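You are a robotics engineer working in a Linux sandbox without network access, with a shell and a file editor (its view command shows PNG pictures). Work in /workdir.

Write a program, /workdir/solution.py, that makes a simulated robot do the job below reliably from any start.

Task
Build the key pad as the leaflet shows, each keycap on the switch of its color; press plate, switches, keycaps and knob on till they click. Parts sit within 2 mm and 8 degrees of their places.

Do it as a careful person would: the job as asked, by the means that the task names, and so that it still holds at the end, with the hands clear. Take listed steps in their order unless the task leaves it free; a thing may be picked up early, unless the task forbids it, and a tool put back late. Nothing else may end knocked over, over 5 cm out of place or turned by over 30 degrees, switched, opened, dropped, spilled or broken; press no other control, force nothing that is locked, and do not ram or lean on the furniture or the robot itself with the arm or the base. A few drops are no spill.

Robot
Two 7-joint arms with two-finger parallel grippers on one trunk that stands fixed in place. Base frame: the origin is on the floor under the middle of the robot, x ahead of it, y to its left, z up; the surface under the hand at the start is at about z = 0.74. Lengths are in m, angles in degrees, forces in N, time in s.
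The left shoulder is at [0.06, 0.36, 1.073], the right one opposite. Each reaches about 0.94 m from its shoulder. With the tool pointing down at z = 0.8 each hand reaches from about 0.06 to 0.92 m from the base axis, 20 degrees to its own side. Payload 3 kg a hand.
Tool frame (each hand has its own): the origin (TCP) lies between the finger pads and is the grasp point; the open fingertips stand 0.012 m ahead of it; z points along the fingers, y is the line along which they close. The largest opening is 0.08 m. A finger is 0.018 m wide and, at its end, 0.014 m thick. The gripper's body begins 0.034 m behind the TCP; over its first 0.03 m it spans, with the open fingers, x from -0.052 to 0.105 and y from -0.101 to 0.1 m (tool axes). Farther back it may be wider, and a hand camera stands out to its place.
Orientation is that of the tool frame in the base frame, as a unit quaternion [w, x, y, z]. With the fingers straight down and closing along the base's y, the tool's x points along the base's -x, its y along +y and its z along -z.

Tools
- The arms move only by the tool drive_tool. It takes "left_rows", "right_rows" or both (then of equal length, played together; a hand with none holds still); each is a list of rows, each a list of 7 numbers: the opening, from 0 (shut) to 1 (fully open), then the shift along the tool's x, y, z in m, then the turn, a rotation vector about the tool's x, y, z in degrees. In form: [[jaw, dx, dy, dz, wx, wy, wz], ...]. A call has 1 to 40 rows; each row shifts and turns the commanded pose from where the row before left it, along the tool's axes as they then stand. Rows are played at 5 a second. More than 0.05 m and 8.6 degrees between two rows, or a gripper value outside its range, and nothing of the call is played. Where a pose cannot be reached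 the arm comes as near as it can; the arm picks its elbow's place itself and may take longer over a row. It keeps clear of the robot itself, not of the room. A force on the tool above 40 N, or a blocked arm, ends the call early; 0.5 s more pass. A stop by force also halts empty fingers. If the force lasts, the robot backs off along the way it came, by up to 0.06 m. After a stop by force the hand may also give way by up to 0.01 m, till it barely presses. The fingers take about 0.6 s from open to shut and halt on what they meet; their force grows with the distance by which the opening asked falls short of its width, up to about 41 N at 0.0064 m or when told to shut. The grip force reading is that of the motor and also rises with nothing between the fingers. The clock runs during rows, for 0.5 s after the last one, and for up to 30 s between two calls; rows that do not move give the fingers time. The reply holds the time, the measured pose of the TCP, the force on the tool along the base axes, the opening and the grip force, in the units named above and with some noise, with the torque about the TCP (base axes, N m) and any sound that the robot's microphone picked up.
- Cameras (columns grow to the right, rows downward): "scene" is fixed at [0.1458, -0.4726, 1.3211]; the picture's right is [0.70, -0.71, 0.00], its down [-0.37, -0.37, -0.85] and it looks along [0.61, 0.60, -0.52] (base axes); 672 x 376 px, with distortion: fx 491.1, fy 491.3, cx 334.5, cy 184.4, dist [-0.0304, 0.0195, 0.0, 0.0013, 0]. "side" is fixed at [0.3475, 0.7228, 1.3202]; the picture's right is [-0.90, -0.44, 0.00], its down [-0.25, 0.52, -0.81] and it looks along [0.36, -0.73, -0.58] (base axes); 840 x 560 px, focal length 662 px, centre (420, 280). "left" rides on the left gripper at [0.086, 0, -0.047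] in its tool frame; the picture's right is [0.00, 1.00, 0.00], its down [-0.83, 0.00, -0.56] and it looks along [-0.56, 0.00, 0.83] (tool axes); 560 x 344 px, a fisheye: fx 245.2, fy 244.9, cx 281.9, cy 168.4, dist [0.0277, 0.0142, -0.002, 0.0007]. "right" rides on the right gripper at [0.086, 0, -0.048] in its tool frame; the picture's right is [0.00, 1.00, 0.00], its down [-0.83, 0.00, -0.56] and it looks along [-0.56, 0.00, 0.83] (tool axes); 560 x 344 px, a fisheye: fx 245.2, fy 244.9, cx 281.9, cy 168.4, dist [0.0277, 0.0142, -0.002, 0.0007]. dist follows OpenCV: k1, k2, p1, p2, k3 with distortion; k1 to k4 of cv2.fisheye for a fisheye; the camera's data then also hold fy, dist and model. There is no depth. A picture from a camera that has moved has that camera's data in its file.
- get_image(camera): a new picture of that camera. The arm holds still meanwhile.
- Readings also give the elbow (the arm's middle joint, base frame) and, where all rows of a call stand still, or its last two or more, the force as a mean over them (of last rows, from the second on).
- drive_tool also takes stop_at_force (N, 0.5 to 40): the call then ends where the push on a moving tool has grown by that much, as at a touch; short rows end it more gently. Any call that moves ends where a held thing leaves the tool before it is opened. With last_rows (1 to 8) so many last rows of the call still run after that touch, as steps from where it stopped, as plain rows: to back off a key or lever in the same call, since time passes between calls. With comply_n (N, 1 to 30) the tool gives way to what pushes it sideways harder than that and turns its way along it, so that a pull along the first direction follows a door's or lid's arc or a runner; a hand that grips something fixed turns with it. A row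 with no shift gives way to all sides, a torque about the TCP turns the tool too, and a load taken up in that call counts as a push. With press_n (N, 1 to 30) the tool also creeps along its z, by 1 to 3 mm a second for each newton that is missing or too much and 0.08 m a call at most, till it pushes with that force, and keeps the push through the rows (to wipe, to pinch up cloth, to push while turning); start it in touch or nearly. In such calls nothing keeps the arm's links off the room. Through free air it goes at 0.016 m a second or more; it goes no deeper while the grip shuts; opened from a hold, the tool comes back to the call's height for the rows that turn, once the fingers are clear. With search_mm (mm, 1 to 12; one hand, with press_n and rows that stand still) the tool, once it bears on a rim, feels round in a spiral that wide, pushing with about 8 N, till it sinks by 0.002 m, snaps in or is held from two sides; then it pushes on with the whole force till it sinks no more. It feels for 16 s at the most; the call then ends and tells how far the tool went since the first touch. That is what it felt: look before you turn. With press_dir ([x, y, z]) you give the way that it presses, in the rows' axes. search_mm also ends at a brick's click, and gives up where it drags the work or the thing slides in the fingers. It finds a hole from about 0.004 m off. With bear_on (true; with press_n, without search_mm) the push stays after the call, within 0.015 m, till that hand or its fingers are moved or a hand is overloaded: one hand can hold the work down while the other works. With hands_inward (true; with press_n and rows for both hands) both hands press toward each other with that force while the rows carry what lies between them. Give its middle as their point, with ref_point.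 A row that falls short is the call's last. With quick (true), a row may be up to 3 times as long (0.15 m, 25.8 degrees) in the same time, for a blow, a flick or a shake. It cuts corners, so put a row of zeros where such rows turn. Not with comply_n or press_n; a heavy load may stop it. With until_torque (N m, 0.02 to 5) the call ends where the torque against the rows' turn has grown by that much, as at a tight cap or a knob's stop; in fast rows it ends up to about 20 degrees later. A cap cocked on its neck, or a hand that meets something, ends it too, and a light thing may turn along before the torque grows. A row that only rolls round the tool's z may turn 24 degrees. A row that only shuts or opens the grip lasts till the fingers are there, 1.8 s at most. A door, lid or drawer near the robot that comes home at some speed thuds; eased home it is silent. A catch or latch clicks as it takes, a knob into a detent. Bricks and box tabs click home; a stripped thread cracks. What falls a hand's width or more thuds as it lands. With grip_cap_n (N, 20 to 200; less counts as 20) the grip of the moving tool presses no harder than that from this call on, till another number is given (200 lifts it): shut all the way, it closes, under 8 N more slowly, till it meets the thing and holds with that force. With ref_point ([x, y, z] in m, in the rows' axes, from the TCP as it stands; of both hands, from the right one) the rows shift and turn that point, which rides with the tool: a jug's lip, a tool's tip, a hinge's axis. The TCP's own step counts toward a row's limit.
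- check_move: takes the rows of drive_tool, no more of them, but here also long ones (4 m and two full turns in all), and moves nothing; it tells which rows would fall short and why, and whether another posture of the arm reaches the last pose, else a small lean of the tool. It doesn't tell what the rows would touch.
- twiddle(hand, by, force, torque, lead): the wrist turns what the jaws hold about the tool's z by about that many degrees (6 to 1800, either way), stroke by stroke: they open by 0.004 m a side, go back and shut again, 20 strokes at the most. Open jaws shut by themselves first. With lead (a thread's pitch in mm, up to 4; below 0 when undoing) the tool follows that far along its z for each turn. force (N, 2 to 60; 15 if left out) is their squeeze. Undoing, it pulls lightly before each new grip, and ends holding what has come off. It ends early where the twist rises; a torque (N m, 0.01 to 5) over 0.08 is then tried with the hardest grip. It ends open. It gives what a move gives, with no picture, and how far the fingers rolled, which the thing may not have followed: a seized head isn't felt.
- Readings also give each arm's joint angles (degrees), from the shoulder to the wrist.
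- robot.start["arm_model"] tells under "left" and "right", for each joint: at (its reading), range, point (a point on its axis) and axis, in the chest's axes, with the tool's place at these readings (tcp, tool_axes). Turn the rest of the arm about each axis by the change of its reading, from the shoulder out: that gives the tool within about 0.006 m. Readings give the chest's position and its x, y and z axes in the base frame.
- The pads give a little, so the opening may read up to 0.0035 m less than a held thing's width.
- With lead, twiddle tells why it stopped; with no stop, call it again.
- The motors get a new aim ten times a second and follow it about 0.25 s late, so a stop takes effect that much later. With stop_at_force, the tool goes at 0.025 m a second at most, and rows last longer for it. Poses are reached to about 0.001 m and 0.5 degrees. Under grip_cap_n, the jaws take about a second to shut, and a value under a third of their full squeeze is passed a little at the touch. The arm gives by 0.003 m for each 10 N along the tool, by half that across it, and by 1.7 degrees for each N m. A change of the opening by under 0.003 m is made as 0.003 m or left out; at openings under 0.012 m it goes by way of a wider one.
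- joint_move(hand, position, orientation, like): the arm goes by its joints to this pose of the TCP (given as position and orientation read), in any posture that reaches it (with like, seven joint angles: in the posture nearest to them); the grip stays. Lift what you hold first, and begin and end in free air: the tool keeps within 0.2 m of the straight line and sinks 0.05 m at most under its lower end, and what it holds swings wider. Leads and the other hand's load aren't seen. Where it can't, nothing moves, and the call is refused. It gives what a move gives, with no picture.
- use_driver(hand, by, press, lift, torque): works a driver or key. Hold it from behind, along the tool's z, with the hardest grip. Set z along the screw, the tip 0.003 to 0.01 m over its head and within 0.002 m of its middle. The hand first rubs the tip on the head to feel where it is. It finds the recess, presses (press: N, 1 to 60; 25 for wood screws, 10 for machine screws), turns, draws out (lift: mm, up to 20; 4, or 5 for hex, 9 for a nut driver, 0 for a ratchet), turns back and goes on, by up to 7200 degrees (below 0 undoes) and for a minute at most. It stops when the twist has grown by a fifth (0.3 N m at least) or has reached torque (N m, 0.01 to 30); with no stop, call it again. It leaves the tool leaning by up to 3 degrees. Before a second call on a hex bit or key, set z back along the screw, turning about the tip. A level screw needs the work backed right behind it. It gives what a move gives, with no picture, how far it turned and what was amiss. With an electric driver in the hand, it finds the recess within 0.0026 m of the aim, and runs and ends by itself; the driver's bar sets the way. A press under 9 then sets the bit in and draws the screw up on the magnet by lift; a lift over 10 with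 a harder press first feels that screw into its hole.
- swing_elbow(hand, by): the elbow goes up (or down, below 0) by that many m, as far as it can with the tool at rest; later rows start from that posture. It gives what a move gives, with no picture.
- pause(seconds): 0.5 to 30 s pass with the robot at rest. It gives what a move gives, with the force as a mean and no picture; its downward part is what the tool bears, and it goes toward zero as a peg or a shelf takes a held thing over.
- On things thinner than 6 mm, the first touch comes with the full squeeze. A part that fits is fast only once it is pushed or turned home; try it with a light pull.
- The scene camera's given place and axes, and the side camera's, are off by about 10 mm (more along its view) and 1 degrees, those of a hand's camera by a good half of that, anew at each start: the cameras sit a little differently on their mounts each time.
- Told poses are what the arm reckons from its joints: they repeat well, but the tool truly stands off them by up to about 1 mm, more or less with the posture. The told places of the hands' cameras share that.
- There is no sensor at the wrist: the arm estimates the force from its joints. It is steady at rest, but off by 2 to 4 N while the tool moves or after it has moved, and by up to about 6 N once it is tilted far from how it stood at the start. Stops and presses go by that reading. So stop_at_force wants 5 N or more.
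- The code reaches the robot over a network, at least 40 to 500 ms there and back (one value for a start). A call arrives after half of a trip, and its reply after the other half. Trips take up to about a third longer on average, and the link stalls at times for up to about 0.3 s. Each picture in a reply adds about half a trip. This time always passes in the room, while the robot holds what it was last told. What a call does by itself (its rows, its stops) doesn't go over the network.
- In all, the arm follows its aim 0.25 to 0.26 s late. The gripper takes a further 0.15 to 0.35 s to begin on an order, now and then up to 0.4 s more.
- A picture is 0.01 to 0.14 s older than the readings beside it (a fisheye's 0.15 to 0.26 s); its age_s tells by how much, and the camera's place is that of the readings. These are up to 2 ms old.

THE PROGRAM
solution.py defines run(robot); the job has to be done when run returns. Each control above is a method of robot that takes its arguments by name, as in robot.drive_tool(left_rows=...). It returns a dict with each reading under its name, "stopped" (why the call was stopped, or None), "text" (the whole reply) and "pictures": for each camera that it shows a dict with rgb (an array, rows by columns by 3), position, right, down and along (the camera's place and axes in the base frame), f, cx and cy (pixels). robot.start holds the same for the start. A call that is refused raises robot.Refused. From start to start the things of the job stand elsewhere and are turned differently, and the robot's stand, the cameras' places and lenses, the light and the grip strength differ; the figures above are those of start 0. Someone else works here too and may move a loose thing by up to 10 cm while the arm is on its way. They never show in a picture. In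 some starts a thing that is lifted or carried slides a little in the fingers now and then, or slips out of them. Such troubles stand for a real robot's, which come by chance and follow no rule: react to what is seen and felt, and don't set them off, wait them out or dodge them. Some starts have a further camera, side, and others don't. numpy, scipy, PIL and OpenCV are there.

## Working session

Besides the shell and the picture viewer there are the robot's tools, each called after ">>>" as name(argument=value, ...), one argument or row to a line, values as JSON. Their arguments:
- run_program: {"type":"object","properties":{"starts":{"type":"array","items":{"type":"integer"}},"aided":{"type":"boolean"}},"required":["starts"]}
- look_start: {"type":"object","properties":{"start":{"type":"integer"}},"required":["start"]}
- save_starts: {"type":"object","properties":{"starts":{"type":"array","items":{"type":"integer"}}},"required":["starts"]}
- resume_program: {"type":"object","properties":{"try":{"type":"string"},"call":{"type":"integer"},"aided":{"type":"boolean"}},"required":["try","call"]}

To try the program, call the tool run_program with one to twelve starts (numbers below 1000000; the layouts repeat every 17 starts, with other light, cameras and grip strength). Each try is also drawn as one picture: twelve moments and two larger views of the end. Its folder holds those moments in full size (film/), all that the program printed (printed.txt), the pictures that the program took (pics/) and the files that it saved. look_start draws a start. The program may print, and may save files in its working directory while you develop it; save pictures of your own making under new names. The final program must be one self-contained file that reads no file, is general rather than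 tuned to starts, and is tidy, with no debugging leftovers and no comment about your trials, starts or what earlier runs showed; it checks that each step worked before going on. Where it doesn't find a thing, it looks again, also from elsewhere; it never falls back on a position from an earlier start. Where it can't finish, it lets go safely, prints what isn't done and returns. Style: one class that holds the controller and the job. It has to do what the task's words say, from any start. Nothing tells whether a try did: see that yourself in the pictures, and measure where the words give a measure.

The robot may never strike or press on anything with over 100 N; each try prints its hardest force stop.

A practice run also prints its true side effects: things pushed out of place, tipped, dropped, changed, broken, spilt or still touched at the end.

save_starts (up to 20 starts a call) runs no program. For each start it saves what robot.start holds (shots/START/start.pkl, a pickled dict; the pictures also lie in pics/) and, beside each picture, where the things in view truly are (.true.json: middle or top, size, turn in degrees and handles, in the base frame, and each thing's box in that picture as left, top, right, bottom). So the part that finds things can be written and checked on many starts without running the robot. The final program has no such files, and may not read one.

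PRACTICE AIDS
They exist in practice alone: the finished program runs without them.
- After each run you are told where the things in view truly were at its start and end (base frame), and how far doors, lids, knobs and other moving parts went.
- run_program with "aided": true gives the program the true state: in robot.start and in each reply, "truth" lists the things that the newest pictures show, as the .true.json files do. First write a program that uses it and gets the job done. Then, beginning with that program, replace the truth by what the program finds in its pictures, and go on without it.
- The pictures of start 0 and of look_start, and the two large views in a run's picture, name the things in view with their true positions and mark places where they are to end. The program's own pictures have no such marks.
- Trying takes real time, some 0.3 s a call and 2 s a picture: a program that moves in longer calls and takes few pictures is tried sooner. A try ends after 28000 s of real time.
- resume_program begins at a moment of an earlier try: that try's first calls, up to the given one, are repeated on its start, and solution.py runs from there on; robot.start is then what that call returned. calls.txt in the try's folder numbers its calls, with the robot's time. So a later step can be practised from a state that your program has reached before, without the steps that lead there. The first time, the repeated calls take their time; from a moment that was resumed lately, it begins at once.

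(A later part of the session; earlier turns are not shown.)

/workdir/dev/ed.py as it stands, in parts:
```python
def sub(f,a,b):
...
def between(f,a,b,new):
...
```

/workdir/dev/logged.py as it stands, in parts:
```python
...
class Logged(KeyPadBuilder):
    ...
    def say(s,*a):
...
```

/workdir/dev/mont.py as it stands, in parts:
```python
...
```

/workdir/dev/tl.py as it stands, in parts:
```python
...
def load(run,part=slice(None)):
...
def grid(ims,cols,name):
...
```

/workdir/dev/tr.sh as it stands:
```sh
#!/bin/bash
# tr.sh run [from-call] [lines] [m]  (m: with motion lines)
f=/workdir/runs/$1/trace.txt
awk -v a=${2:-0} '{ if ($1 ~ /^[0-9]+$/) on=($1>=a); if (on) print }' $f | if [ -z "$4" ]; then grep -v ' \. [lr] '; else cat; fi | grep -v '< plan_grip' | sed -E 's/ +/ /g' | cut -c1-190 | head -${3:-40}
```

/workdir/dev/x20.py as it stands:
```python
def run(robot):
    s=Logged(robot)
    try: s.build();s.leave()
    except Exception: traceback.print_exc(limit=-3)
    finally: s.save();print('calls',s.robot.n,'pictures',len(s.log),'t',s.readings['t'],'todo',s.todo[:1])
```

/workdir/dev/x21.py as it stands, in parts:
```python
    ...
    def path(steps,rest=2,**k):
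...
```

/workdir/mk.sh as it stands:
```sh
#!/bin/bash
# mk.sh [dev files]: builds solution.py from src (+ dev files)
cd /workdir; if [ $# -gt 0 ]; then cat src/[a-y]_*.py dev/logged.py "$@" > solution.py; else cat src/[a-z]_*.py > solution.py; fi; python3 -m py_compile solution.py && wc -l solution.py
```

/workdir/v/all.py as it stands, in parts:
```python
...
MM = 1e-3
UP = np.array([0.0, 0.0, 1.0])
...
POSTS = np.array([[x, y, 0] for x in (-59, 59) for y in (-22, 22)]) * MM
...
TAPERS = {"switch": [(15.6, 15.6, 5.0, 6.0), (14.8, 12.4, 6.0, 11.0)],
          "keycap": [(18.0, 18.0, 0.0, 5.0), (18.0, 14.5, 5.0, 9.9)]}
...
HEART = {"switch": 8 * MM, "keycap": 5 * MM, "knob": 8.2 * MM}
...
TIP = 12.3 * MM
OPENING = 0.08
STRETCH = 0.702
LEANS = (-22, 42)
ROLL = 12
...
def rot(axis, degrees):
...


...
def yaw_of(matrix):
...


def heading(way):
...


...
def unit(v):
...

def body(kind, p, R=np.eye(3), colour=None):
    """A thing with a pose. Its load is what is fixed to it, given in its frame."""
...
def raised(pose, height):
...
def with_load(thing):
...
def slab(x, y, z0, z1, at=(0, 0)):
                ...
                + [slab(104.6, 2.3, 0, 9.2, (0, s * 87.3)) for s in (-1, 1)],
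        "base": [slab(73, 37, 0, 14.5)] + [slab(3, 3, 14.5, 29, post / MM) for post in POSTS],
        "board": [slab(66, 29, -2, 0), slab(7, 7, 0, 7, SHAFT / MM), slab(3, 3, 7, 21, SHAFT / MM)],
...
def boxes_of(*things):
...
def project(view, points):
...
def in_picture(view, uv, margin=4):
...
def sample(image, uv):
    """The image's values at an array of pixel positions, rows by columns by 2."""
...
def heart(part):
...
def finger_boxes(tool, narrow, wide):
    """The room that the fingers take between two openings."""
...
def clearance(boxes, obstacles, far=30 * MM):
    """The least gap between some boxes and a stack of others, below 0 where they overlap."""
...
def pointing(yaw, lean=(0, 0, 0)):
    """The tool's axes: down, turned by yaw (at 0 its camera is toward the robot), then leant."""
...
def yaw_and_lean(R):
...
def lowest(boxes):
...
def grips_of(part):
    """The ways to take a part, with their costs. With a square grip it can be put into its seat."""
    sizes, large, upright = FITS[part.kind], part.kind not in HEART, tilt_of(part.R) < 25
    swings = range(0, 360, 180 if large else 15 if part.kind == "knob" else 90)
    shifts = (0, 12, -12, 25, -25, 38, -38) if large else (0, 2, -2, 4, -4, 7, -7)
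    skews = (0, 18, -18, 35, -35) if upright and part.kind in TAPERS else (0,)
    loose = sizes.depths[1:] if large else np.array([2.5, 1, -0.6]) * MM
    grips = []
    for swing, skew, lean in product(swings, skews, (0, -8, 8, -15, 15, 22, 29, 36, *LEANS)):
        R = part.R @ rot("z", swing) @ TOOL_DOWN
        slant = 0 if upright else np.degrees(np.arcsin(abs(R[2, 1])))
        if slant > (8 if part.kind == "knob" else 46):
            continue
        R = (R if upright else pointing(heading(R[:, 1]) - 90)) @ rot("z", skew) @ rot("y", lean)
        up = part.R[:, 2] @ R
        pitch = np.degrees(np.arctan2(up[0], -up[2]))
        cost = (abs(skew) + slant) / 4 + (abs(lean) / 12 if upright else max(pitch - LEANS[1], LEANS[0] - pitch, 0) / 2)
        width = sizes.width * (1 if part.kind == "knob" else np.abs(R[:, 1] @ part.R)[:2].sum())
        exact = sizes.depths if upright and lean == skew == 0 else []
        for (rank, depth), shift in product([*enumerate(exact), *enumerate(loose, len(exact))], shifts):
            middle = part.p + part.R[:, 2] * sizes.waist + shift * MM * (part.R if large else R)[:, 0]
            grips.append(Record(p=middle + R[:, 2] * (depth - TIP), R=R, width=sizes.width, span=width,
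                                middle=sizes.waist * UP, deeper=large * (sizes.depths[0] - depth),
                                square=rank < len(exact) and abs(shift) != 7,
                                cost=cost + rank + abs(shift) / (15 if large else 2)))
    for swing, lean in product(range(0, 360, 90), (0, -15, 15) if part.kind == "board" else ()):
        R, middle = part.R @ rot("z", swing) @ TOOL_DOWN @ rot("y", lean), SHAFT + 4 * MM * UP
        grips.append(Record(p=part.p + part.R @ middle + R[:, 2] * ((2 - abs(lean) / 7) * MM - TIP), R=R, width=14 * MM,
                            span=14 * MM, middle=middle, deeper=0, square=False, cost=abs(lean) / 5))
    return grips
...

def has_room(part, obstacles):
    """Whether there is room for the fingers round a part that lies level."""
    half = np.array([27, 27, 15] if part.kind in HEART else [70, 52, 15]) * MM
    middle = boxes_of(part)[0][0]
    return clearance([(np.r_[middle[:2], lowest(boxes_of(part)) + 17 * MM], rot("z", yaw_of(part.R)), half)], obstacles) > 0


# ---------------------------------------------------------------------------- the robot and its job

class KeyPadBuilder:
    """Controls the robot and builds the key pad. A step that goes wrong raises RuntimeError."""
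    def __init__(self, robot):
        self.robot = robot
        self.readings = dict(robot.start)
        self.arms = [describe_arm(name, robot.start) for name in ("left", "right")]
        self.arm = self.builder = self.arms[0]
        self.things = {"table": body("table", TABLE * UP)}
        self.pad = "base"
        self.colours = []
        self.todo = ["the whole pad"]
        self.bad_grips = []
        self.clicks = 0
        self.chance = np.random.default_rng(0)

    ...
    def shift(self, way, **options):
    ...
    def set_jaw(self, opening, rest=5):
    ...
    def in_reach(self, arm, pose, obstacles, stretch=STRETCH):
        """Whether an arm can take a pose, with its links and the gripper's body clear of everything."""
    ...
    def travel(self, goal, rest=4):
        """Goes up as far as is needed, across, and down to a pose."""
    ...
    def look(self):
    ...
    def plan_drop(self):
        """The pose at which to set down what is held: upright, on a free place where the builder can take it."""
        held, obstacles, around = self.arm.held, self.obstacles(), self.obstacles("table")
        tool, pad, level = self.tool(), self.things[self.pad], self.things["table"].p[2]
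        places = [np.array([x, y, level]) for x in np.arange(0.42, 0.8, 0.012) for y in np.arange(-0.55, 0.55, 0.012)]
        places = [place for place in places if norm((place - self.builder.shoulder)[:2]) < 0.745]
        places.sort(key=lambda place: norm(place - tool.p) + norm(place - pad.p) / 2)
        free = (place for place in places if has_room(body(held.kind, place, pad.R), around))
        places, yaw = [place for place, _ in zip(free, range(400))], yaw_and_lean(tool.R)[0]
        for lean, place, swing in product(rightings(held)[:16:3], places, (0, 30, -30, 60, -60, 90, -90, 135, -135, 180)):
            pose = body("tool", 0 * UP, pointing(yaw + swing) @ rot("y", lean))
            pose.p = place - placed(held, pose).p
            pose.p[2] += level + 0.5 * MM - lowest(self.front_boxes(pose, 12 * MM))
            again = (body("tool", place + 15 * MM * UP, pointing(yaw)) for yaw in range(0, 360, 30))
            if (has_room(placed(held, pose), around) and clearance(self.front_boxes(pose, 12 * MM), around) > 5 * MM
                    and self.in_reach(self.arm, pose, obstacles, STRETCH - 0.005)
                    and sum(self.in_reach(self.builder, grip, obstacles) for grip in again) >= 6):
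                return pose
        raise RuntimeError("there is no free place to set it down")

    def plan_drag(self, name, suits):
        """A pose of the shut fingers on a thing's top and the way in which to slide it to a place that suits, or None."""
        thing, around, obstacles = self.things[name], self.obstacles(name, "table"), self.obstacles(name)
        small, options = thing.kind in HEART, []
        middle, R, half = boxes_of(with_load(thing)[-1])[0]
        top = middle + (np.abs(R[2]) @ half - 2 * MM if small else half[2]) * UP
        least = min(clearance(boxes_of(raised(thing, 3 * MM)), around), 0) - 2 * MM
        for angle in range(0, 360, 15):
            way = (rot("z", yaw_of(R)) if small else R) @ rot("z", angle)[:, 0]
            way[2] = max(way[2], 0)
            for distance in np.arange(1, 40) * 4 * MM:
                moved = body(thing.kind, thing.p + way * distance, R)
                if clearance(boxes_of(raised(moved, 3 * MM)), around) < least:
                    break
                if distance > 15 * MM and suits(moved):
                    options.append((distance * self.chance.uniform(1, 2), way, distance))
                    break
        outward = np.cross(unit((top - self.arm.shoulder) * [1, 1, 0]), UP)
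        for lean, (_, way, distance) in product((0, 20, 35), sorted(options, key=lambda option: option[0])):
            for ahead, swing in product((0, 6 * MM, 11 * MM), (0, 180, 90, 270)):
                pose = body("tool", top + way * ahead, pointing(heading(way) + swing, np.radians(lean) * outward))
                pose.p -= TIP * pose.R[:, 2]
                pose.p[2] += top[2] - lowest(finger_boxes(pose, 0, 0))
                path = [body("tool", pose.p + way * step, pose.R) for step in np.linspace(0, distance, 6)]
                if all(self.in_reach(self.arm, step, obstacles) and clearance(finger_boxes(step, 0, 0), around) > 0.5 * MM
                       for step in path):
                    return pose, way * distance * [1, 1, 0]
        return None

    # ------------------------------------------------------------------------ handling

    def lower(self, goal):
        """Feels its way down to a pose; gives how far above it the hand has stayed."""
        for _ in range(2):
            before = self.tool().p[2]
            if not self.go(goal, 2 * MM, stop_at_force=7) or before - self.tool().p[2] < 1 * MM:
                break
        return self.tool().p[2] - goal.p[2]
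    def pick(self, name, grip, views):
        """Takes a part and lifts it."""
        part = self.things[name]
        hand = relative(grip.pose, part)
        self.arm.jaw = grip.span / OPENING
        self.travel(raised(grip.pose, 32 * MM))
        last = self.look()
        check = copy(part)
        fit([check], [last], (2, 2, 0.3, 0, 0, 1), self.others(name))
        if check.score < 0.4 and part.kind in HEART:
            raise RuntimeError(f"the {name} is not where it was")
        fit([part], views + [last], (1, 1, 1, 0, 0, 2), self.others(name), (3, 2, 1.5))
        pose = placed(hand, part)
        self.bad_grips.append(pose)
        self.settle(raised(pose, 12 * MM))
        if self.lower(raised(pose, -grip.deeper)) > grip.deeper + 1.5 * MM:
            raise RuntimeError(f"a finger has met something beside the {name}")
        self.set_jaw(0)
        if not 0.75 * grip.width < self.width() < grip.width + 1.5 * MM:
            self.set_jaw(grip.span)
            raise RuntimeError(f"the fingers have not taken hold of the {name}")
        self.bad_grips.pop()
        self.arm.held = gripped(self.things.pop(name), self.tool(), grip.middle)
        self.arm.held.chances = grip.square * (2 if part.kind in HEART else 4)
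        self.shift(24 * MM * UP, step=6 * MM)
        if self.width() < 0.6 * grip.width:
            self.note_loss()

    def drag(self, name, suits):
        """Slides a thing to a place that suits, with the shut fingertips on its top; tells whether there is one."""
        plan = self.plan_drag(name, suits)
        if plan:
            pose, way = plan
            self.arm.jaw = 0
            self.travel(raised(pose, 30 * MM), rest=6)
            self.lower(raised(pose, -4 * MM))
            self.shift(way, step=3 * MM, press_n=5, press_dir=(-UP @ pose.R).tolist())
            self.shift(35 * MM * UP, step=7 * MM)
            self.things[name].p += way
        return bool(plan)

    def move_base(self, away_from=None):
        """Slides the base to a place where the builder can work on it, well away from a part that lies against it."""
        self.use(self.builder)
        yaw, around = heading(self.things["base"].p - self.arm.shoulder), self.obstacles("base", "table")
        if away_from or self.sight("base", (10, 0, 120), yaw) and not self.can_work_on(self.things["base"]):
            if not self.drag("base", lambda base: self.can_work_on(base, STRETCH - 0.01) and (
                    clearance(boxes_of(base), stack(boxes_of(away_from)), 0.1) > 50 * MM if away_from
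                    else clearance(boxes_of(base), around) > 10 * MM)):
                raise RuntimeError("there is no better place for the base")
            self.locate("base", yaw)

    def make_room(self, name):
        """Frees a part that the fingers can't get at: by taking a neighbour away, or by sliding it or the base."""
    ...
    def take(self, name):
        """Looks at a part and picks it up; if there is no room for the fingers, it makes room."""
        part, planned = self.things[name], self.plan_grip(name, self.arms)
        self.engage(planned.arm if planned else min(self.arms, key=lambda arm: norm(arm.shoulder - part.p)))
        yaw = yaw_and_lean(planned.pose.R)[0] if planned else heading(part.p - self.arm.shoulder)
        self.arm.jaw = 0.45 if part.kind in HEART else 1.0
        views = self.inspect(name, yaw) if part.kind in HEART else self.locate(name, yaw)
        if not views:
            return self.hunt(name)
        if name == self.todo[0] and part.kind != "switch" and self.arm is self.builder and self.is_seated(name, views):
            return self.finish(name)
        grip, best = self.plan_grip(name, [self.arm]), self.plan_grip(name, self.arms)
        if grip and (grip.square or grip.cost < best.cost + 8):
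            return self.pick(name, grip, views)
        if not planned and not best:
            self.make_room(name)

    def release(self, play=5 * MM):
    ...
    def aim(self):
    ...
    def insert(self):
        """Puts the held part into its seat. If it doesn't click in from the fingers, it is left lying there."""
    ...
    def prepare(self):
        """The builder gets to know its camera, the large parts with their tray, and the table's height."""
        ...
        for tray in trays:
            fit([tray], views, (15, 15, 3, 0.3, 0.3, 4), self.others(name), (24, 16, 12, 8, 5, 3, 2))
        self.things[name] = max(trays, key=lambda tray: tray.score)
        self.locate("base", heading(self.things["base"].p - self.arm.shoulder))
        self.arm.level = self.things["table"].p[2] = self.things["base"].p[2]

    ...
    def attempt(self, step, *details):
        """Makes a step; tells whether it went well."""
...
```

View /workdir/v/a.png

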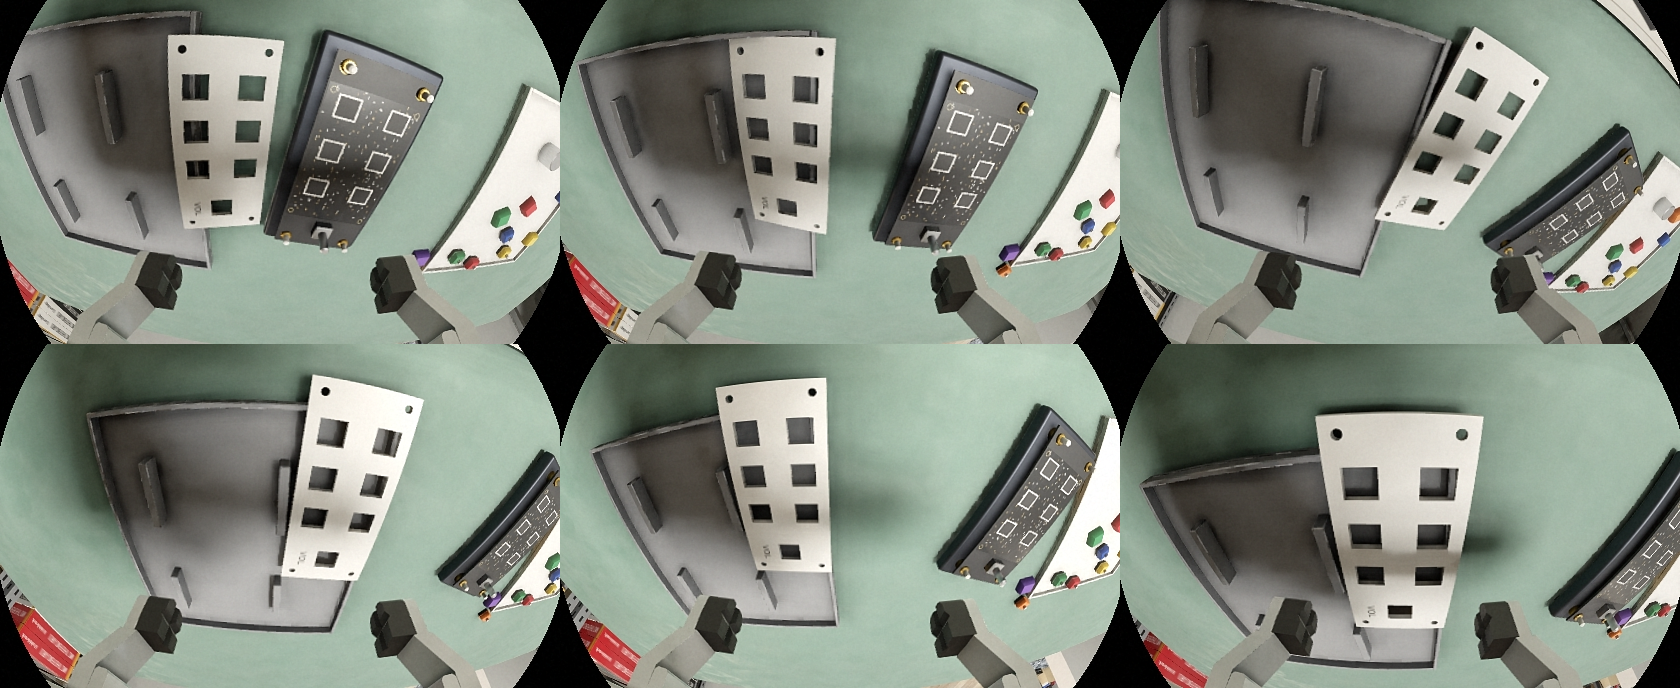

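```bash
cd /workdir; cat > /tmp/a.py <<'E'
import sys;sys.path.insert(0,'/workdir/dev')
from tl import *
def trect(v,t,z,cell=.5e-3):
    X,Y=np.meshgrid(np.arange(-110,110,cell*1e3)*1e-3,np.arange(95,-95,-cell*1e3)*1e-3)
    P=np.dstack([X,Y,X*0])@t.R.T+[*t.p[:2],z];uv=project(v,P)
    im=(255*np.clip(sample(v.rgb,uv),0,1)**.7*in_picture(v,uv)[...,None]).astype(np.uint8)
    for x in range(-100,101,20): cv2.line(im,(int((x+110)/cell/1e3),0),(int((x+110)/cell/1e3),8+8*(x==0)),(255,0,0))
    for y in range(-80,81,20): cv2.line(im,(0,int((95-y)/cell/1e3)),(8+8*(y==0),int((95-y)/cell/1e3)),(255,0,0))
    return im
V=load('030_start4');t=V[7].e['things']['right tray'];ims=[trect(V[k],t,.756) for k in (7,4)]
V=load('029_start0');t=V[-2].e['things']['left tray'];print(t.p,yaw_of(t.R));ims.append(trect(V[-3],t,.756))
V=load('029_start9');t=V[-2].e['things']['right tray'];print(t.p,yaw_of(t.R));ims.append(trect(V[2],t,.756))
grid(ims,4,'a')
E
python3 /tmp/a.py
```

```text
[0.687 0.317 0.743] 165.09752686676515
[ 0.713 -0.416  0.743] 178.65723219990144
```

View /workdir/v/a.png

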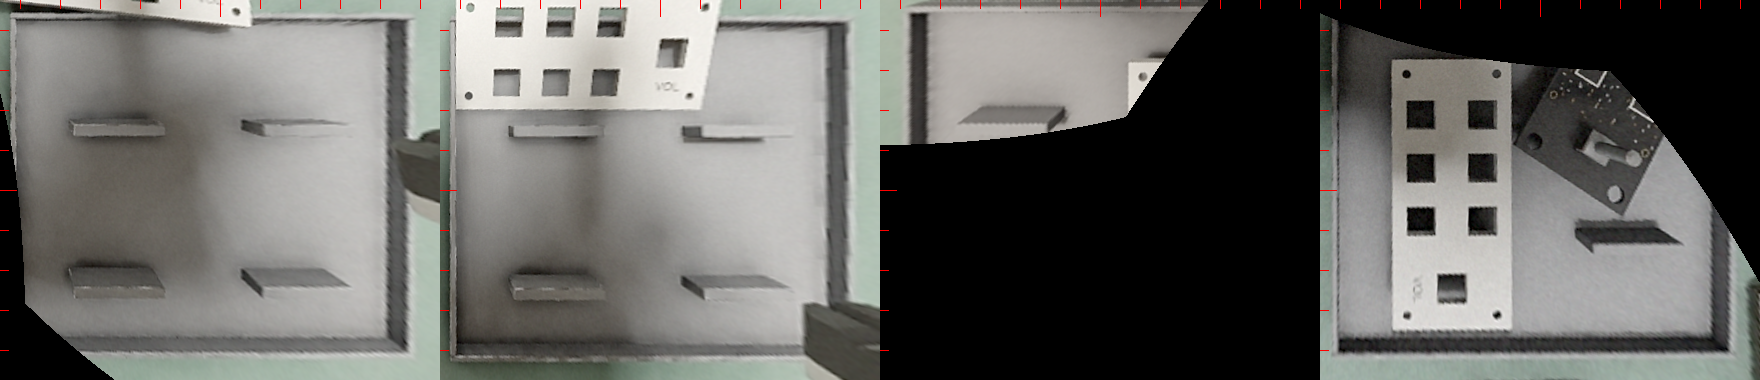

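```bash
cd /workdir; cat > /tmp/e.py <<'E'
import sys;sys.path.insert(0,'/workdir/dev')
from ed import *
sub('a','''        "base": [slab(73''','''        "ribs": [slab(22.5, 3, 0, 13, at) for at in product((-48, 48), (-50, -29.5, 29.5, 50))],
        "base": [slab(73''')
sub('h','''key=lambda tray: tray.score)
''','''key=lambda tray: tray.score)
        self.things[name].load = [body("ribs", 0 * UP)]
''')
sub('d','skews = (0, 18, -18, 35, -35) if upright and part.kind in TAPERS else (0,)','''skews = (0,) if not upright or part.kind == "knob" else (0, 6, -6, 12, -12, 18, -18) if large else (0, 18, -18, 35, -35)''')
sub('d','@ rot("z", skew) @ rot("y", lean)','@ rot("x" if large else "z", skew) @ rot("y", lean)')
sub('d','''        exact = sizes''','''        low_edge = large * abs(R[:, 2] @ part.R[:, 1]) * sizes.width / 2
        exact = sizes''')
sub('d','p=middle + R[:, 2] * (depth - TIP), R=R, width=sizes.width','p=middle + R[:, 2] * (low_edge + depth - TIP), R=R, width=sizes.width')
sub('g','if clearance(boxes_of(raised(moved, 3 * MM)), around) < least:','if clearance(boxes_of(raised(moved, 3 * MM)), around) < least or way[2] * distance > 12 * MM:')
sub('g','''        self.bad_grips.append(pose)
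''','''        self.bad_grips.append(pose)
        self.misses += 1
''')
sub('g','        self.bad_grips.pop()\n','        self.bad_grips, self.misses = [], 0\n')
sub('e','self.bad_grips = []\n','self.bad_grips, self.misses = [], 0\n')
sub('g','''        if grip and (grip.square or grip.cost < best.cost + 8):
            return self.pick(name, grip, views)
        if not planned and not best:
            self.make_room(name)
''','''        if self.misses > 2 or not planned and not best:
            self.misses = 0
            self.make_room(name)
        elif grip and (grip.square or grip.cost < best.cost + 8):
            self.pick(name, grip, views)
''')
E
python3 /tmp/e.py; cat > /tmp/s.py <<'E'
def script(s):
    s.things[s.arm.name+' tray'].load=[body('ribs',0*UP)]
    for x,y,a in ((0,52,0),(0,60,6),None):
        for k in range(10):
            if s.arm.held and s.arm.held.chances: break
            s.attempt(s.advance,'plate')
        print('held',bool(s.arm.held),k)
        if not s.arm.held: return
        b=s.things['base'];side=np.sign((s.things[s.arm.name+' tray'].p-b.p)@b.R[:,1])
        s.travel(body('tool',b.p+b.R@[x*MM,side*y*MM,.06],pointing(yaw_and_lean(s.aim().R)[0]+a)));s.look()
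        if y==60: break
        s.set_jaw(.08);s.attempt(s.note_loss);s.say('DROPPED',x,y,a)
    for k in range(12):
        if 'plate' in s.todo: s.attempt(s.advance,'plate')
E
python3 dev/mkres.py 029_start4 c108 /tmp/s.py
```

```text
1689 solution.py
call 108 t 195.7 locate
```

>>> resume_program(
  try="029_start4",
  call=108,
  aided=true,
)

```text
start 4: the program ran to its end; ended at 533 s after 156 calls; force stops 1, the hardest at 40 N; side effects: none; picture: runs/031_start4/film.png
truly, at the start (base frame, m): pad base middle [0.637, -0.224, 0.754], turned 172.0 degrees; pad circuit board middle [0.61, -0.404, 0.768], turned 89.0 degrees; switch plate middle [0.705, -0.405, 0.757], turned 89.0 degrees; red switch middle [0.75, -0.026, 0.752], turned -5.0 degrees; yellow switch middle [0.735, 0.025, 0.752], turned 90.0 degrees; blue switch middle [0.703, -0.002, 0.752], turned 122.0 degrees; green switch middle [0.735, -0.063, 0.752], turned 90.0 degrees; orange switch middle [0.774, -0.098, 0.748], turned -127.0 degrees; purple switch middle [0.593, 0.073, 0.752], turned 162.0 degrees; red keycap middle [0.663, 0.003, 0.749], turned -123.0 degrees; yellow keycap middle [0.717, 0.071, 0.749], turned -1.0 degrees; blue keycap middle [0.645, 0.07, 0.749], turned 163.0 degrees; green keycap middle [0.678, -0.036, 0.749], turned 24.0 degrees; orange keycap middle [0.604, 0.037, 0.749], turned -150.0 degrees; purple keycap middle [0.741, -0.109, 0.745], turned -85.0 degrees; volume knob middle [0.601, -0.024, 0.752], turned -14.0 degrees
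truly, at the end (base frame, m): pad base middle [0.64, -0.215, 0.754], turned 173.0 degrees; pad circuit board middle [0.641, -0.215, 0.77], turned -7.0 degrees; switch plate middle [0.635, -0.299, 0.749], turned -2.0 degrees; red switch middle [0.75, -0.026, 0.752], turned -5.0 degrees; yellow switch middle [0.735, 0.025, 0.752], turned 90.0 degrees; blue switch middle [0.703, -0.002, 0.752], turned 122.0 degrees; green switch middle [0.735, -0.063, 0.752], turned 90.0 degrees; orange switch middle [0.774, -0.098, 0.748], turned -127.0 degrees; purple switch middle [0.593, 0.073, 0.752], turned 162.0 degrees; red keycap middle [0.663, 0.003, 0.749], turned -123.0 degrees; yellow keycap middle [0.717, 0.071, 0.749], turned -1.0 degrees; blue keycap middle [0.645, 0.07, 0.749], turned 163.0 degrees; green keycap middle [0.678, -0.036, 0.749], turned 24.0 degrees; orange keycap middle [0.604, 0.037, 0.749], turned -150.0 degrees; purple keycap middle [0.741, -0.109, 0.745], turned -85.0 degrees; volume knob middle [0.601, -0.024, 0.752], turned -14.0 degrees
held False 9
calls 156 todo ['plate', 'red switch']
```

```bash
cd /workdir; dev/tr.sh 031_start4 0 300 | grep -v 'match\|track\|is_seated\|> locate\|> take\|> recover' | cut -c1-170 | head -70
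```

```text
 6 4 202 < locate <plate [ 635.67 -299.57 750.65] y-1.9 t15.6 s1.00> (0.4s)
 6 4 202 > make_room [plate]
 6 4 202 > drag [plate, f]
 6 4 202 < plan_drag plate None (0.1s)
 6 4 202 < drag False (0.1s)
 6 4 202 > move_base [<plate [ 635.67 -299.57 750.65] y-1.9 t15.6 s1.00>]
 6 4 202 > drag [base, f]
 6 4 202 < plan_drag base [<tool [ 638.14 -224.34 771.46] y-112.6 t180.0 s0.00>, [20. 48. 0.]] (0.9s)
 11 4 218 < drag True (0.9s)
 19 8 230 < locate <base [ 638.47 -223.85 739.34] y-7.8 t0.3 s0.91> (0.8s)
 23 10 236 < locate <plate [ 635.77 -299.7 750.26] y-1.9 t15.5 s1.00> (0.4s)
 23 10 236 > make_room [plate]
 23 10 236 > drag [plate, f]
 23 10 236 < plan_drag plate None (0.1s)
 23 10 236 < drag False (0.1s)
 23 10 236 > move_base [<plate [ 635.77 -299.7 750.26] y-1.9 t15.5 s1.00>]
 23 10 236 > drag [base, f]
 23 10 236 < plan_drag base [<tool [ 638.37 -223.81 771.64] y-112.8 t180.0 s0.00>, [18.58 44.26 0. ]] (0.9s)
 28 10 255 < drag True (0.9s)
 34 13 262 < locate <base [ 638.81 -223.04 739.54] y-7.5 t0.4 s0.92> (0.4s)
 38 15 268 < locate <plate [ 635.77 -299.45 749.87] y-1.8 t15.5 s1.00> (0.4s)
 38 15 268 > make_room [plate]
 38 15 268 > drag [plate, f]
 38 15 268 < plan_drag plate None (0.1s)
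 38 15 268 < drag False (0.1s)
 38 15 268 > move_base [<plate [ 635.77 -299.45 749.87] y-1.8 t15.5 s1.00>]
 38 15 268 > drag [base, f]
 38 15 268 < plan_drag base [<tool [ 638.75 -222.94 771.84] y-97.5 t180.0 s0.00>, [ 6.29 47.59 0. ]] (0.9s)
 43 15 288 < drag True (1.0s)
 49 18 296 < locate <base [ 639.13 -222.09 739.56] y-7.4 t0.5 s0.95> (0.4s)
 53 20 302 < locate <plate [ 635.75 -299.66 750.64] y-1.9 t15.6 s1.00> (0.4s)
 53 20 302 > make_room [plate]
 53 20 302 > drag [plate, f]
 53 20 302 < plan_drag plate None (0.1s)
 53 20 302 < drag False (0.1s)
 53 20 302 > move_base [<plate [ 635.75 -299.66 750.64] y-1.9 t15.6 s1.00>]
 53 20 302 > drag [base, f]
 53 20 302 < plan_drag base [<tool [ 639.06 -221.96 771.86] y-97.4 t180.0 s0.00>, [ 5.66 43.63 0. ]] (0.9s)
 58 20 321 < drag True (1.0s)
 64 23 329 < locate <base [ 639.41 -221.36 739.41] y-7.1 t0.6 s0.94> (0.4s)
 68 25 335 < locate <plate [ 635.74 -299.74 750.25] y-1.9 t15.5 s1.00> (0.4s)
 68 25 335 > make_room [plate]
 68 25 335 > drag [plate, f]
 68 25 335 < plan_drag plate None (0.1s)
 68 25 335 < drag False (0.1s)
 68 25 335 > move_base [<plate [ 635.74 -299.74 750.25] y-1.9 t15.5 s1.00>]
 68 25 335 > drag [base, f]
 68 25 335 < plan_drag base [<tool [ 639.27 -221.24 771.7 ] y-112.1 t180.0 s0.00>, [18.06 44.47 0. ]] (1.0s)
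 73 25 355 < drag True (1.0s)
 81 29 366 < locate <base [ 640.13 -220.23 739.46] y-7.0 t0.5 s0.90> (0.8s)
 85 31 372 < locate <plate [ 635.44 -299.61 750.36] y-1.9 t15.6 s1.00> (0.4s)
 85 31 372 > make_room [plate]
 85 31 372 > drag [plate, f]
 85 31 372 < plan_drag plate None (0.1s)
 85 31 372 < drag False (0.1s)
 85 31 372 > move_base [<plate [ 635.44 -299.61 750.36] y-1.9 t15.6 s1.00>]
 85 31 372 > drag [base, f]
 85 31 372 < plan_drag base [<tool [ 640.01 -220.12 771.76] y-112.0 t180.0 s0.00>, [16.48 40.8 0. ]] (1.0s)
 90 31 391 < drag True (1.1s)
 96 34 399 < locate <base [ 640.49 -219.46 739.43] y-7.0 t0.5 s0.93> (0.4s)
 100 36 405 < locate <plate [ 635.64 -299.47 750.2 ] y-1.9 t15.6 s1.00> (0.4s)
 100 36 405 > make_room [plate]
 100 36 405 > drag [plate, f]
 100 36 405 < plan_drag plate None (0.1s)
 100 36 405 < drag False (0.1s)
 100 36 405 > move_base [<plate [ 635.64 -299.47 750.2 ] y-1.9 t15.6 s1.00>]
 100 36 405 > drag [base, f]
 100 36 405 < plan_drag base [<tool [ 640.42 -219.31 771.73] y-82.0 t180.0 s0.00>, [-6.13 43.57 0. ]] (1.0s)
 105 36 425 < drag True (1.1s)
 111 39 434 < locate <base [ 640.2 -218.36 739.2 ] y-7.0 t1.1 s0.88> (0.4s)
```

```bash
cd /workdir; grep -n "force on the tool" runs/031_start4/trace.txt | grep -v "changed" | head -3; awk '$1>=7 && $1<=11' runs/031_start4/trace.txt | cut -c1-170; cat > /tmp/e.py <<'E'
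import sys;sys.path.insert(0,'/workdir/dev')
from ed import *
between('d','def has_room(',None,'''def has_room(part, obstacles):
    """Whether there is room for the fingers round a small part, or at the long edges of a large one."""
    R = rot("z", yaw_of(part.R))
    if part.kind in HEART:
        spaces = [(np.r_[heart(part)[:2], lowest(boxes_of(part)) + 17 * MM], R, np.array([27, 27, 15]) * MM)]
    else:
        spaces = [(part.p + (side * (29 * part.R[:, 1] + 12 * R[:, 1]) + 15 * UP) * MM, R, np.array([16, 12, 15]) * MM)
                  for side in (-1, 1)]
    return clearance(spaces, obstacles) > 0
''')
sub('g','''        free = (place for place in places if has_room(body(held.kind, place, pad.R), around))
''','''        room = np.array([27, 27, 15] if held.kind in HEART else [50, 50, 15]) * MM
        free = (place for place in places if clearance([(place + 15 * MM * UP, np.eye(3), room)], around) > 0)
''')
between('g','''        outward = np.cross(unit((top''','    # ------------------------------------------------------------------------ handling','''        outward = np.cross(unit((top - self.arm.shoulder) * [1, 1, 0]), UP)
        for lean, (_, way, distance) in product((0, 12, 22), sorted(options, key=lambda option: option[0])):
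            spots = [top + way * ahead * MM for ahead in (0, 6, 11)]
            if name == "base":
                spots = sorted(thing.p + POSTS @ R.T + 22 * MM * UP, key=lambda post: -post @ way)
            for spot, swing in product(spots, (0, 180, 90, 270)):
                pose = body("tool", spot, pointing(heading(way) + swing, np.radians(lean) * outward))
                pose.p -= TIP * pose.R[:, 2]
                pose.p[2] += spot[2] - lowest(finger_boxes(pose, 0, 0))
                path = [body("tool", pose.p + way * step, pose.R) for step in np.linspace(0, distance, 6)]
                if all(self.in_reach(self.arm, step, obstacles) and clearance(
                        finger_boxes(step, 0, PINCH * (name == "base")), around) > 0.5 * MM for step in path):
                    return pose, way * distance * [1, 1, 0]
        return None

''')
sub('g','''        """A pose of the shut fingers on a thing's top and the way in which to slide it to a place that suits, or None."""''',
'''        """Where to put the fingers and which way to go to slide a thing to a place that suits, or None."""''')
sub('g','middle, R, half = boxes_of(with_load(thing)[-1])[0]','middle, R, half = boxes_of(thing)[0]')
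between('g','    def drag(','    def move_base(','''    def drag(self, name, suits):
        """Slides a part by its top, or the base by a post, to a place that suits; tells whether there is one."""
        plan = self.plan_drag(name, suits)
        if not plan:
            return False
        pose, way = plan
        self.arm.jaw = PINCH / OPENING * (name == "base")
        self.travel(raised(pose, 30 * MM), rest=6)
        if name == "base":
            self.lower(pose)
            self.set_jaw(0)
            self.shift(way + MM * UP, step=4 * MM, stop_at_force=15)
            self.set_jaw(PINCH)
        else:
            self.lower(raised(pose, -4 * MM))
            self.shift(way, step=3 * MM, press_n=5, press_dir=(-UP @ pose.R).tolist())
        self.shift(35 * MM * UP, step=7 * MM)
        self.things[name].p += way
        return True

''')
sub('a','OPENING = 0.08\n','OPENING = 0.08\nPINCH = 16 * MM\n')
E
python3 /tmp/e.py; cat > /tmp/s.py <<'E'
def script(s):
    s.things[s.arm.name+' tray'].load=[body('ribs',0*UP)]
    for x,y,a in ((0,52,0),(0,60,6),None):
        for k in range(8):
            if s.arm.held and s.arm.held.chances: break
            s.attempt(s.advance,'plate')
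        print('held',bool(s.arm.held),k)
        if not s.arm.held: return
        b=s.things['base'];side=np.sign((s.things[s.arm.name+' tray'].p-b.p)@b.R[:,1])
        s.travel(body('tool',b.p+b.R@[x*MM,side*y*MM,.06],pointing(yaw_and_lean(s.aim().R)[0]+a)));s.look()
        if y==60: break
        s.set_jaw(.08);s.attempt(s.note_loss);s.say('DROPPED',x,y,a)
    for k in range(12):
        if 'plate' in s.todo: s.attempt(s.advance,'plate')
E
python3 dev/mkres.py 029_start4 c108 /tmp/s.py
```

```text
20:   8    4   213         . r 18 [ 638.8 -224.2  772.4] F [ 0.5 -0.1  1.1] w0.0  stopped in row 18 (right hand): the force on the tool change
22:  10    4   216         . r 18 [ 644.2 -211.6  772.6] F [-0.4 -0.8 -0.3] w0.0  stopped in row 7 (right hand): the force on the tool passed 
54:  25   10   247         . r 18 [ 638.6 -224.   772.5] F [-0.1 -0.4  1.7] w0.0  stopped in row 18 (right hand): the force on the tool change
   7    4   209         . r 10 [ 638.6 -224.3  801.8] F [ 0.2 -0.3 -0.4] w0.0  
   8    4   213         . r 18 [ 638.8 -224.2  772.4] F [ 0.5 -0.1  1.1] w0.0  stopped in row 18 (right hand): the force on the tool change
   9    4   214         . r 3 [ 638.8 -224.2  772.4] F [-0.3 -0.1  1.2] w0.0  stopped in row 4 (right hand): the force on the tool changed
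  10    4   216         . r 18 [ 644.2 -211.6  772.6] F [-0.4 -0.8 -0.3] w0.0  stopped in row 7 (right hand): the force on the tool passed 
  11    4   218         . r 6 [ 643.8 -212.   807.6] F [-0.2  0.6 -0.4] w0.0  
  11    4   218       < drag  True  (0.9s)
  11    4   218       > locate [base, 13.19]
1705 solution.py
call 108 t 195.7 locate
```

>>> resume_program(
  try="029_start4",
  call=108,
  aided=true,
)

```text
start 4: the program ran to its end; ended at 419 s after 113 calls; force stops 0; side effects: none; picture: runs/032_start4/film.png
truly, at the start (base frame, m): pad base middle [0.637, -0.224, 0.754], turned 172.0 degrees; pad circuit board middle [0.61, -0.404, 0.768], turned 89.0 degrees; switch plate middle [0.705, -0.405, 0.757], turned 89.0 degrees; red switch middle [0.75, -0.026, 0.752], turned -5.0 degrees; yellow switch middle [0.735, 0.025, 0.752], turned 90.0 degrees; blue switch middle [0.703, -0.002, 0.752], turned 122.0 degrees; green switch middle [0.735, -0.063, 0.752], turned 90.0 degrees; orange switch middle [0.774, -0.098, 0.748], turned -127.0 degrees; purple switch middle [0.593, 0.073, 0.752], turned 162.0 degrees; red keycap middle [0.663, 0.003, 0.749], turned -123.0 degrees; yellow keycap middle [0.717, 0.071, 0.749], turned -1.0 degrees; blue keycap middle [0.645, 0.07, 0.749], turned 163.0 degrees; green keycap middle [0.678, -0.036, 0.749], turned 24.0 degrees; orange keycap middle [0.604, 0.037, 0.749], turned -150.0 degrees; purple keycap middle [0.741, -0.109, 0.745], turned -85.0 degrees; volume knob middle [0.601, -0.024, 0.752], turned -14.0 degrees
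truly, at the end (base frame, m): pad base middle [0.655, -0.187, 0.754], turned -166.0 degrees; pad circuit board middle [0.655, -0.187, 0.77], turned 14.0 degrees; switch plate middle [0.655, -0.187, 0.763], turned 14.0 degrees; red switch middle [0.75, -0.026, 0.752], turned -5.0 degrees; yellow switch middle [0.735, 0.025, 0.752], turned 90.0 degrees; blue switch middle [0.703, -0.002, 0.752], turned 122.0 degrees; green switch middle [0.735, -0.063, 0.752], turned 90.0 degrees; orange switch middle [0.774, -0.098, 0.748], turned -127.0 degrees; purple switch middle [0.593, 0.073, 0.752], turned 162.0 degrees; red keycap middle [0.663, 0.003, 0.749], turned -123.0 degrees; yellow keycap middle [0.717, 0.071, 0.749], turned -1.0 degrees; blue keycap middle [0.645, 0.07, 0.749], turned 163.0 degrees; green keycap middle [0.678, -0.036, 0.749], turned 24.0 degrees; orange keycap middle [0.604, 0.037, 0.749], turned -150.0 degrees; purple keycap middle [0.741, -0.109, 0.745], turned -85.0 degrees; volume knob middle [0.601, -0.024, 0.752], turned -14.0 degrees
held True 3
Trouble: the plate has slipped out of the fingers.
held True 5
calls 113 todo ['red switch', 'yellow switch']
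```

```bash
cd /workdir; dev/tr.sh 032_start4 0 300 | grep -v 'match\|track\|is_seated\|> locate\|> take\|> recover\|drag \[\|< drag' | cut -c1-170 | head -50
```

```text
 6 4 202 < locate <plate [ 635.75 -299.58 750.25] y-1.9 t15.5 s1.00> (0.4s)
 6 4 202 > make_room [plate]
 6 4 202 < plan_drag plate [<tool [ 627.71 -307.22 764.63] y-138.0 t180.0 s0.00>, [-17.53 -15.79 0. ]] (0.0s)
 15 6 224 < locate <plate [ 618.95 -308.87 752.58] y-0.9 t20.8 s1.00> (0.4s)
 15 6 224 > make_room [plate]
 15 6 224 < plan_drag plate [<tool [ 618.94 -309.4 764.98] y105.1 t180.0 s0.00>, [ 3.9 -14.51 0. ]] (0.0s)
 24 8 248 < locate <plate [ 623.61 -322.41 754.32] y-0.7 t0.3 s1.00> (0.5s)
 24 8 248 > pick [plate, <grip right sq1 c2.4 o66.0 [ 648.6 -322.67 760.68] y-1 l0>, [<>, <>]]
 30 9 258 < pick None <plate [25.49 -0. 6.08] y-180.0 t180.0 s0.00> (0.1s)
 33 10 263 DROPPED 0 52 0
 37 12 268 < locate <plate [ 604.19 -277.1 750.17] y-7.8 t15.2 s1.00> (0.4s)
 37 12 268 > make_room [plate]
 37 12 268 < plan_drag plate None (0.0s)
 37 12 268 > move_base [<plate [ 604.19 -277.1 750.17] y-7.8 t15.2 s1.00>]
 37 12 268 < plan_drag base [<tool [ 699.54 -210.36 773.46] y-97.6 t180.0 s0.00>, [ 7.96 59.47 0. ]] (1.1s)
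 47 14 295 < locate <base [ 655.53 -187.25 739.32] y13.9 t0.9 s0.87> (0.3s)
 51 16 302 < locate <plate [ 614.16 -271.85 749.3 ] y-14.4 t13.9 s1.00> (0.4s)
 51 16 302 > make_room [plate]
 51 16 302 < plan_drag plate [<tool [ 614.26 -271.5 761.64] y-29.0 t180.0 s0.00>, [-41.91 23.22 0. ]] (0.0s)
 60 18 327 < locate <plate [ 574.08 -251.18 750.23] y-15.5 t16.3 s1.00> (0.5s)
 60 18 327 > pick [plate, <grip right sq0 c29.8 o61.7 [ 562.5 -248.06 755.56] y165 l4>, [<>, <>]]
 69 19 344 < pick None <plate [12.83 0. 5.24] y-0.0 t179.9 s0.00> (0.1s)
 69 19 344 > set_down []
 69 19 344 < plan_drop <tool [ 767.65 -258.52 752.03] y-15.8 t180.0 s0.00> (0.2s)
 78 21 366 < locate <plate [ 780.33 -262.13 742.63] y-15.7 t0.2 s1.00> (0.5s)
 78 21 366 > pick [plate, <grip right sq1 c3.7 o66.0 [ 780.34 -262.09 753.93] y-16 l0>, [<>, <>]]
 85 22 378 < pick None <plate [ 0.42 0. 10.45] y-180.0 t180.0 s0.00> (0.1s)
 87 23 381 > insert []
 87 23 381 > line_up []
 91 25 386 < check_hold [<plate [ 0.58 -0.67 10.4 ] y-179.6 t179.6 s0.00>, 0.9725] <plate [ 0.58 -0.67 10.4 ] y-179.6 t179.6 s0.00> true [ 1.03 -0.42 9.8 ] t0 (0.1s)
 91 25 386 < line_up <tool [ 656.41 -186.18 774.15] y-166.1 t179.5 s0.00> (0.4s)
 91 25 386 > feel_in [<tool [ 656.41 -186.18 774.15] y-166.1 t179.5 s0.00>, <>, False]
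 101 27 402 < locate <plate [ 655.96 -187.41 765.17] y13.3 t0.0 s0.98> (0.4s)
 101 27 402 > finish [plate]
 101 27 402 > press [<plate [ 655.96 -187.41 765.17] y13.3 t0.0 s0.98>]
 104 27 407 > push [<tool [ 655.96 -187.41 776.04] y-166.7 t180.0 s0.00>]
 112 27 417 < push True (0.0s)
 113 27 419 < press True (0.1s)
```

```bash
cd /workdir
./mk.sh dev/x20.py
```

```text
1677 solution.py
```

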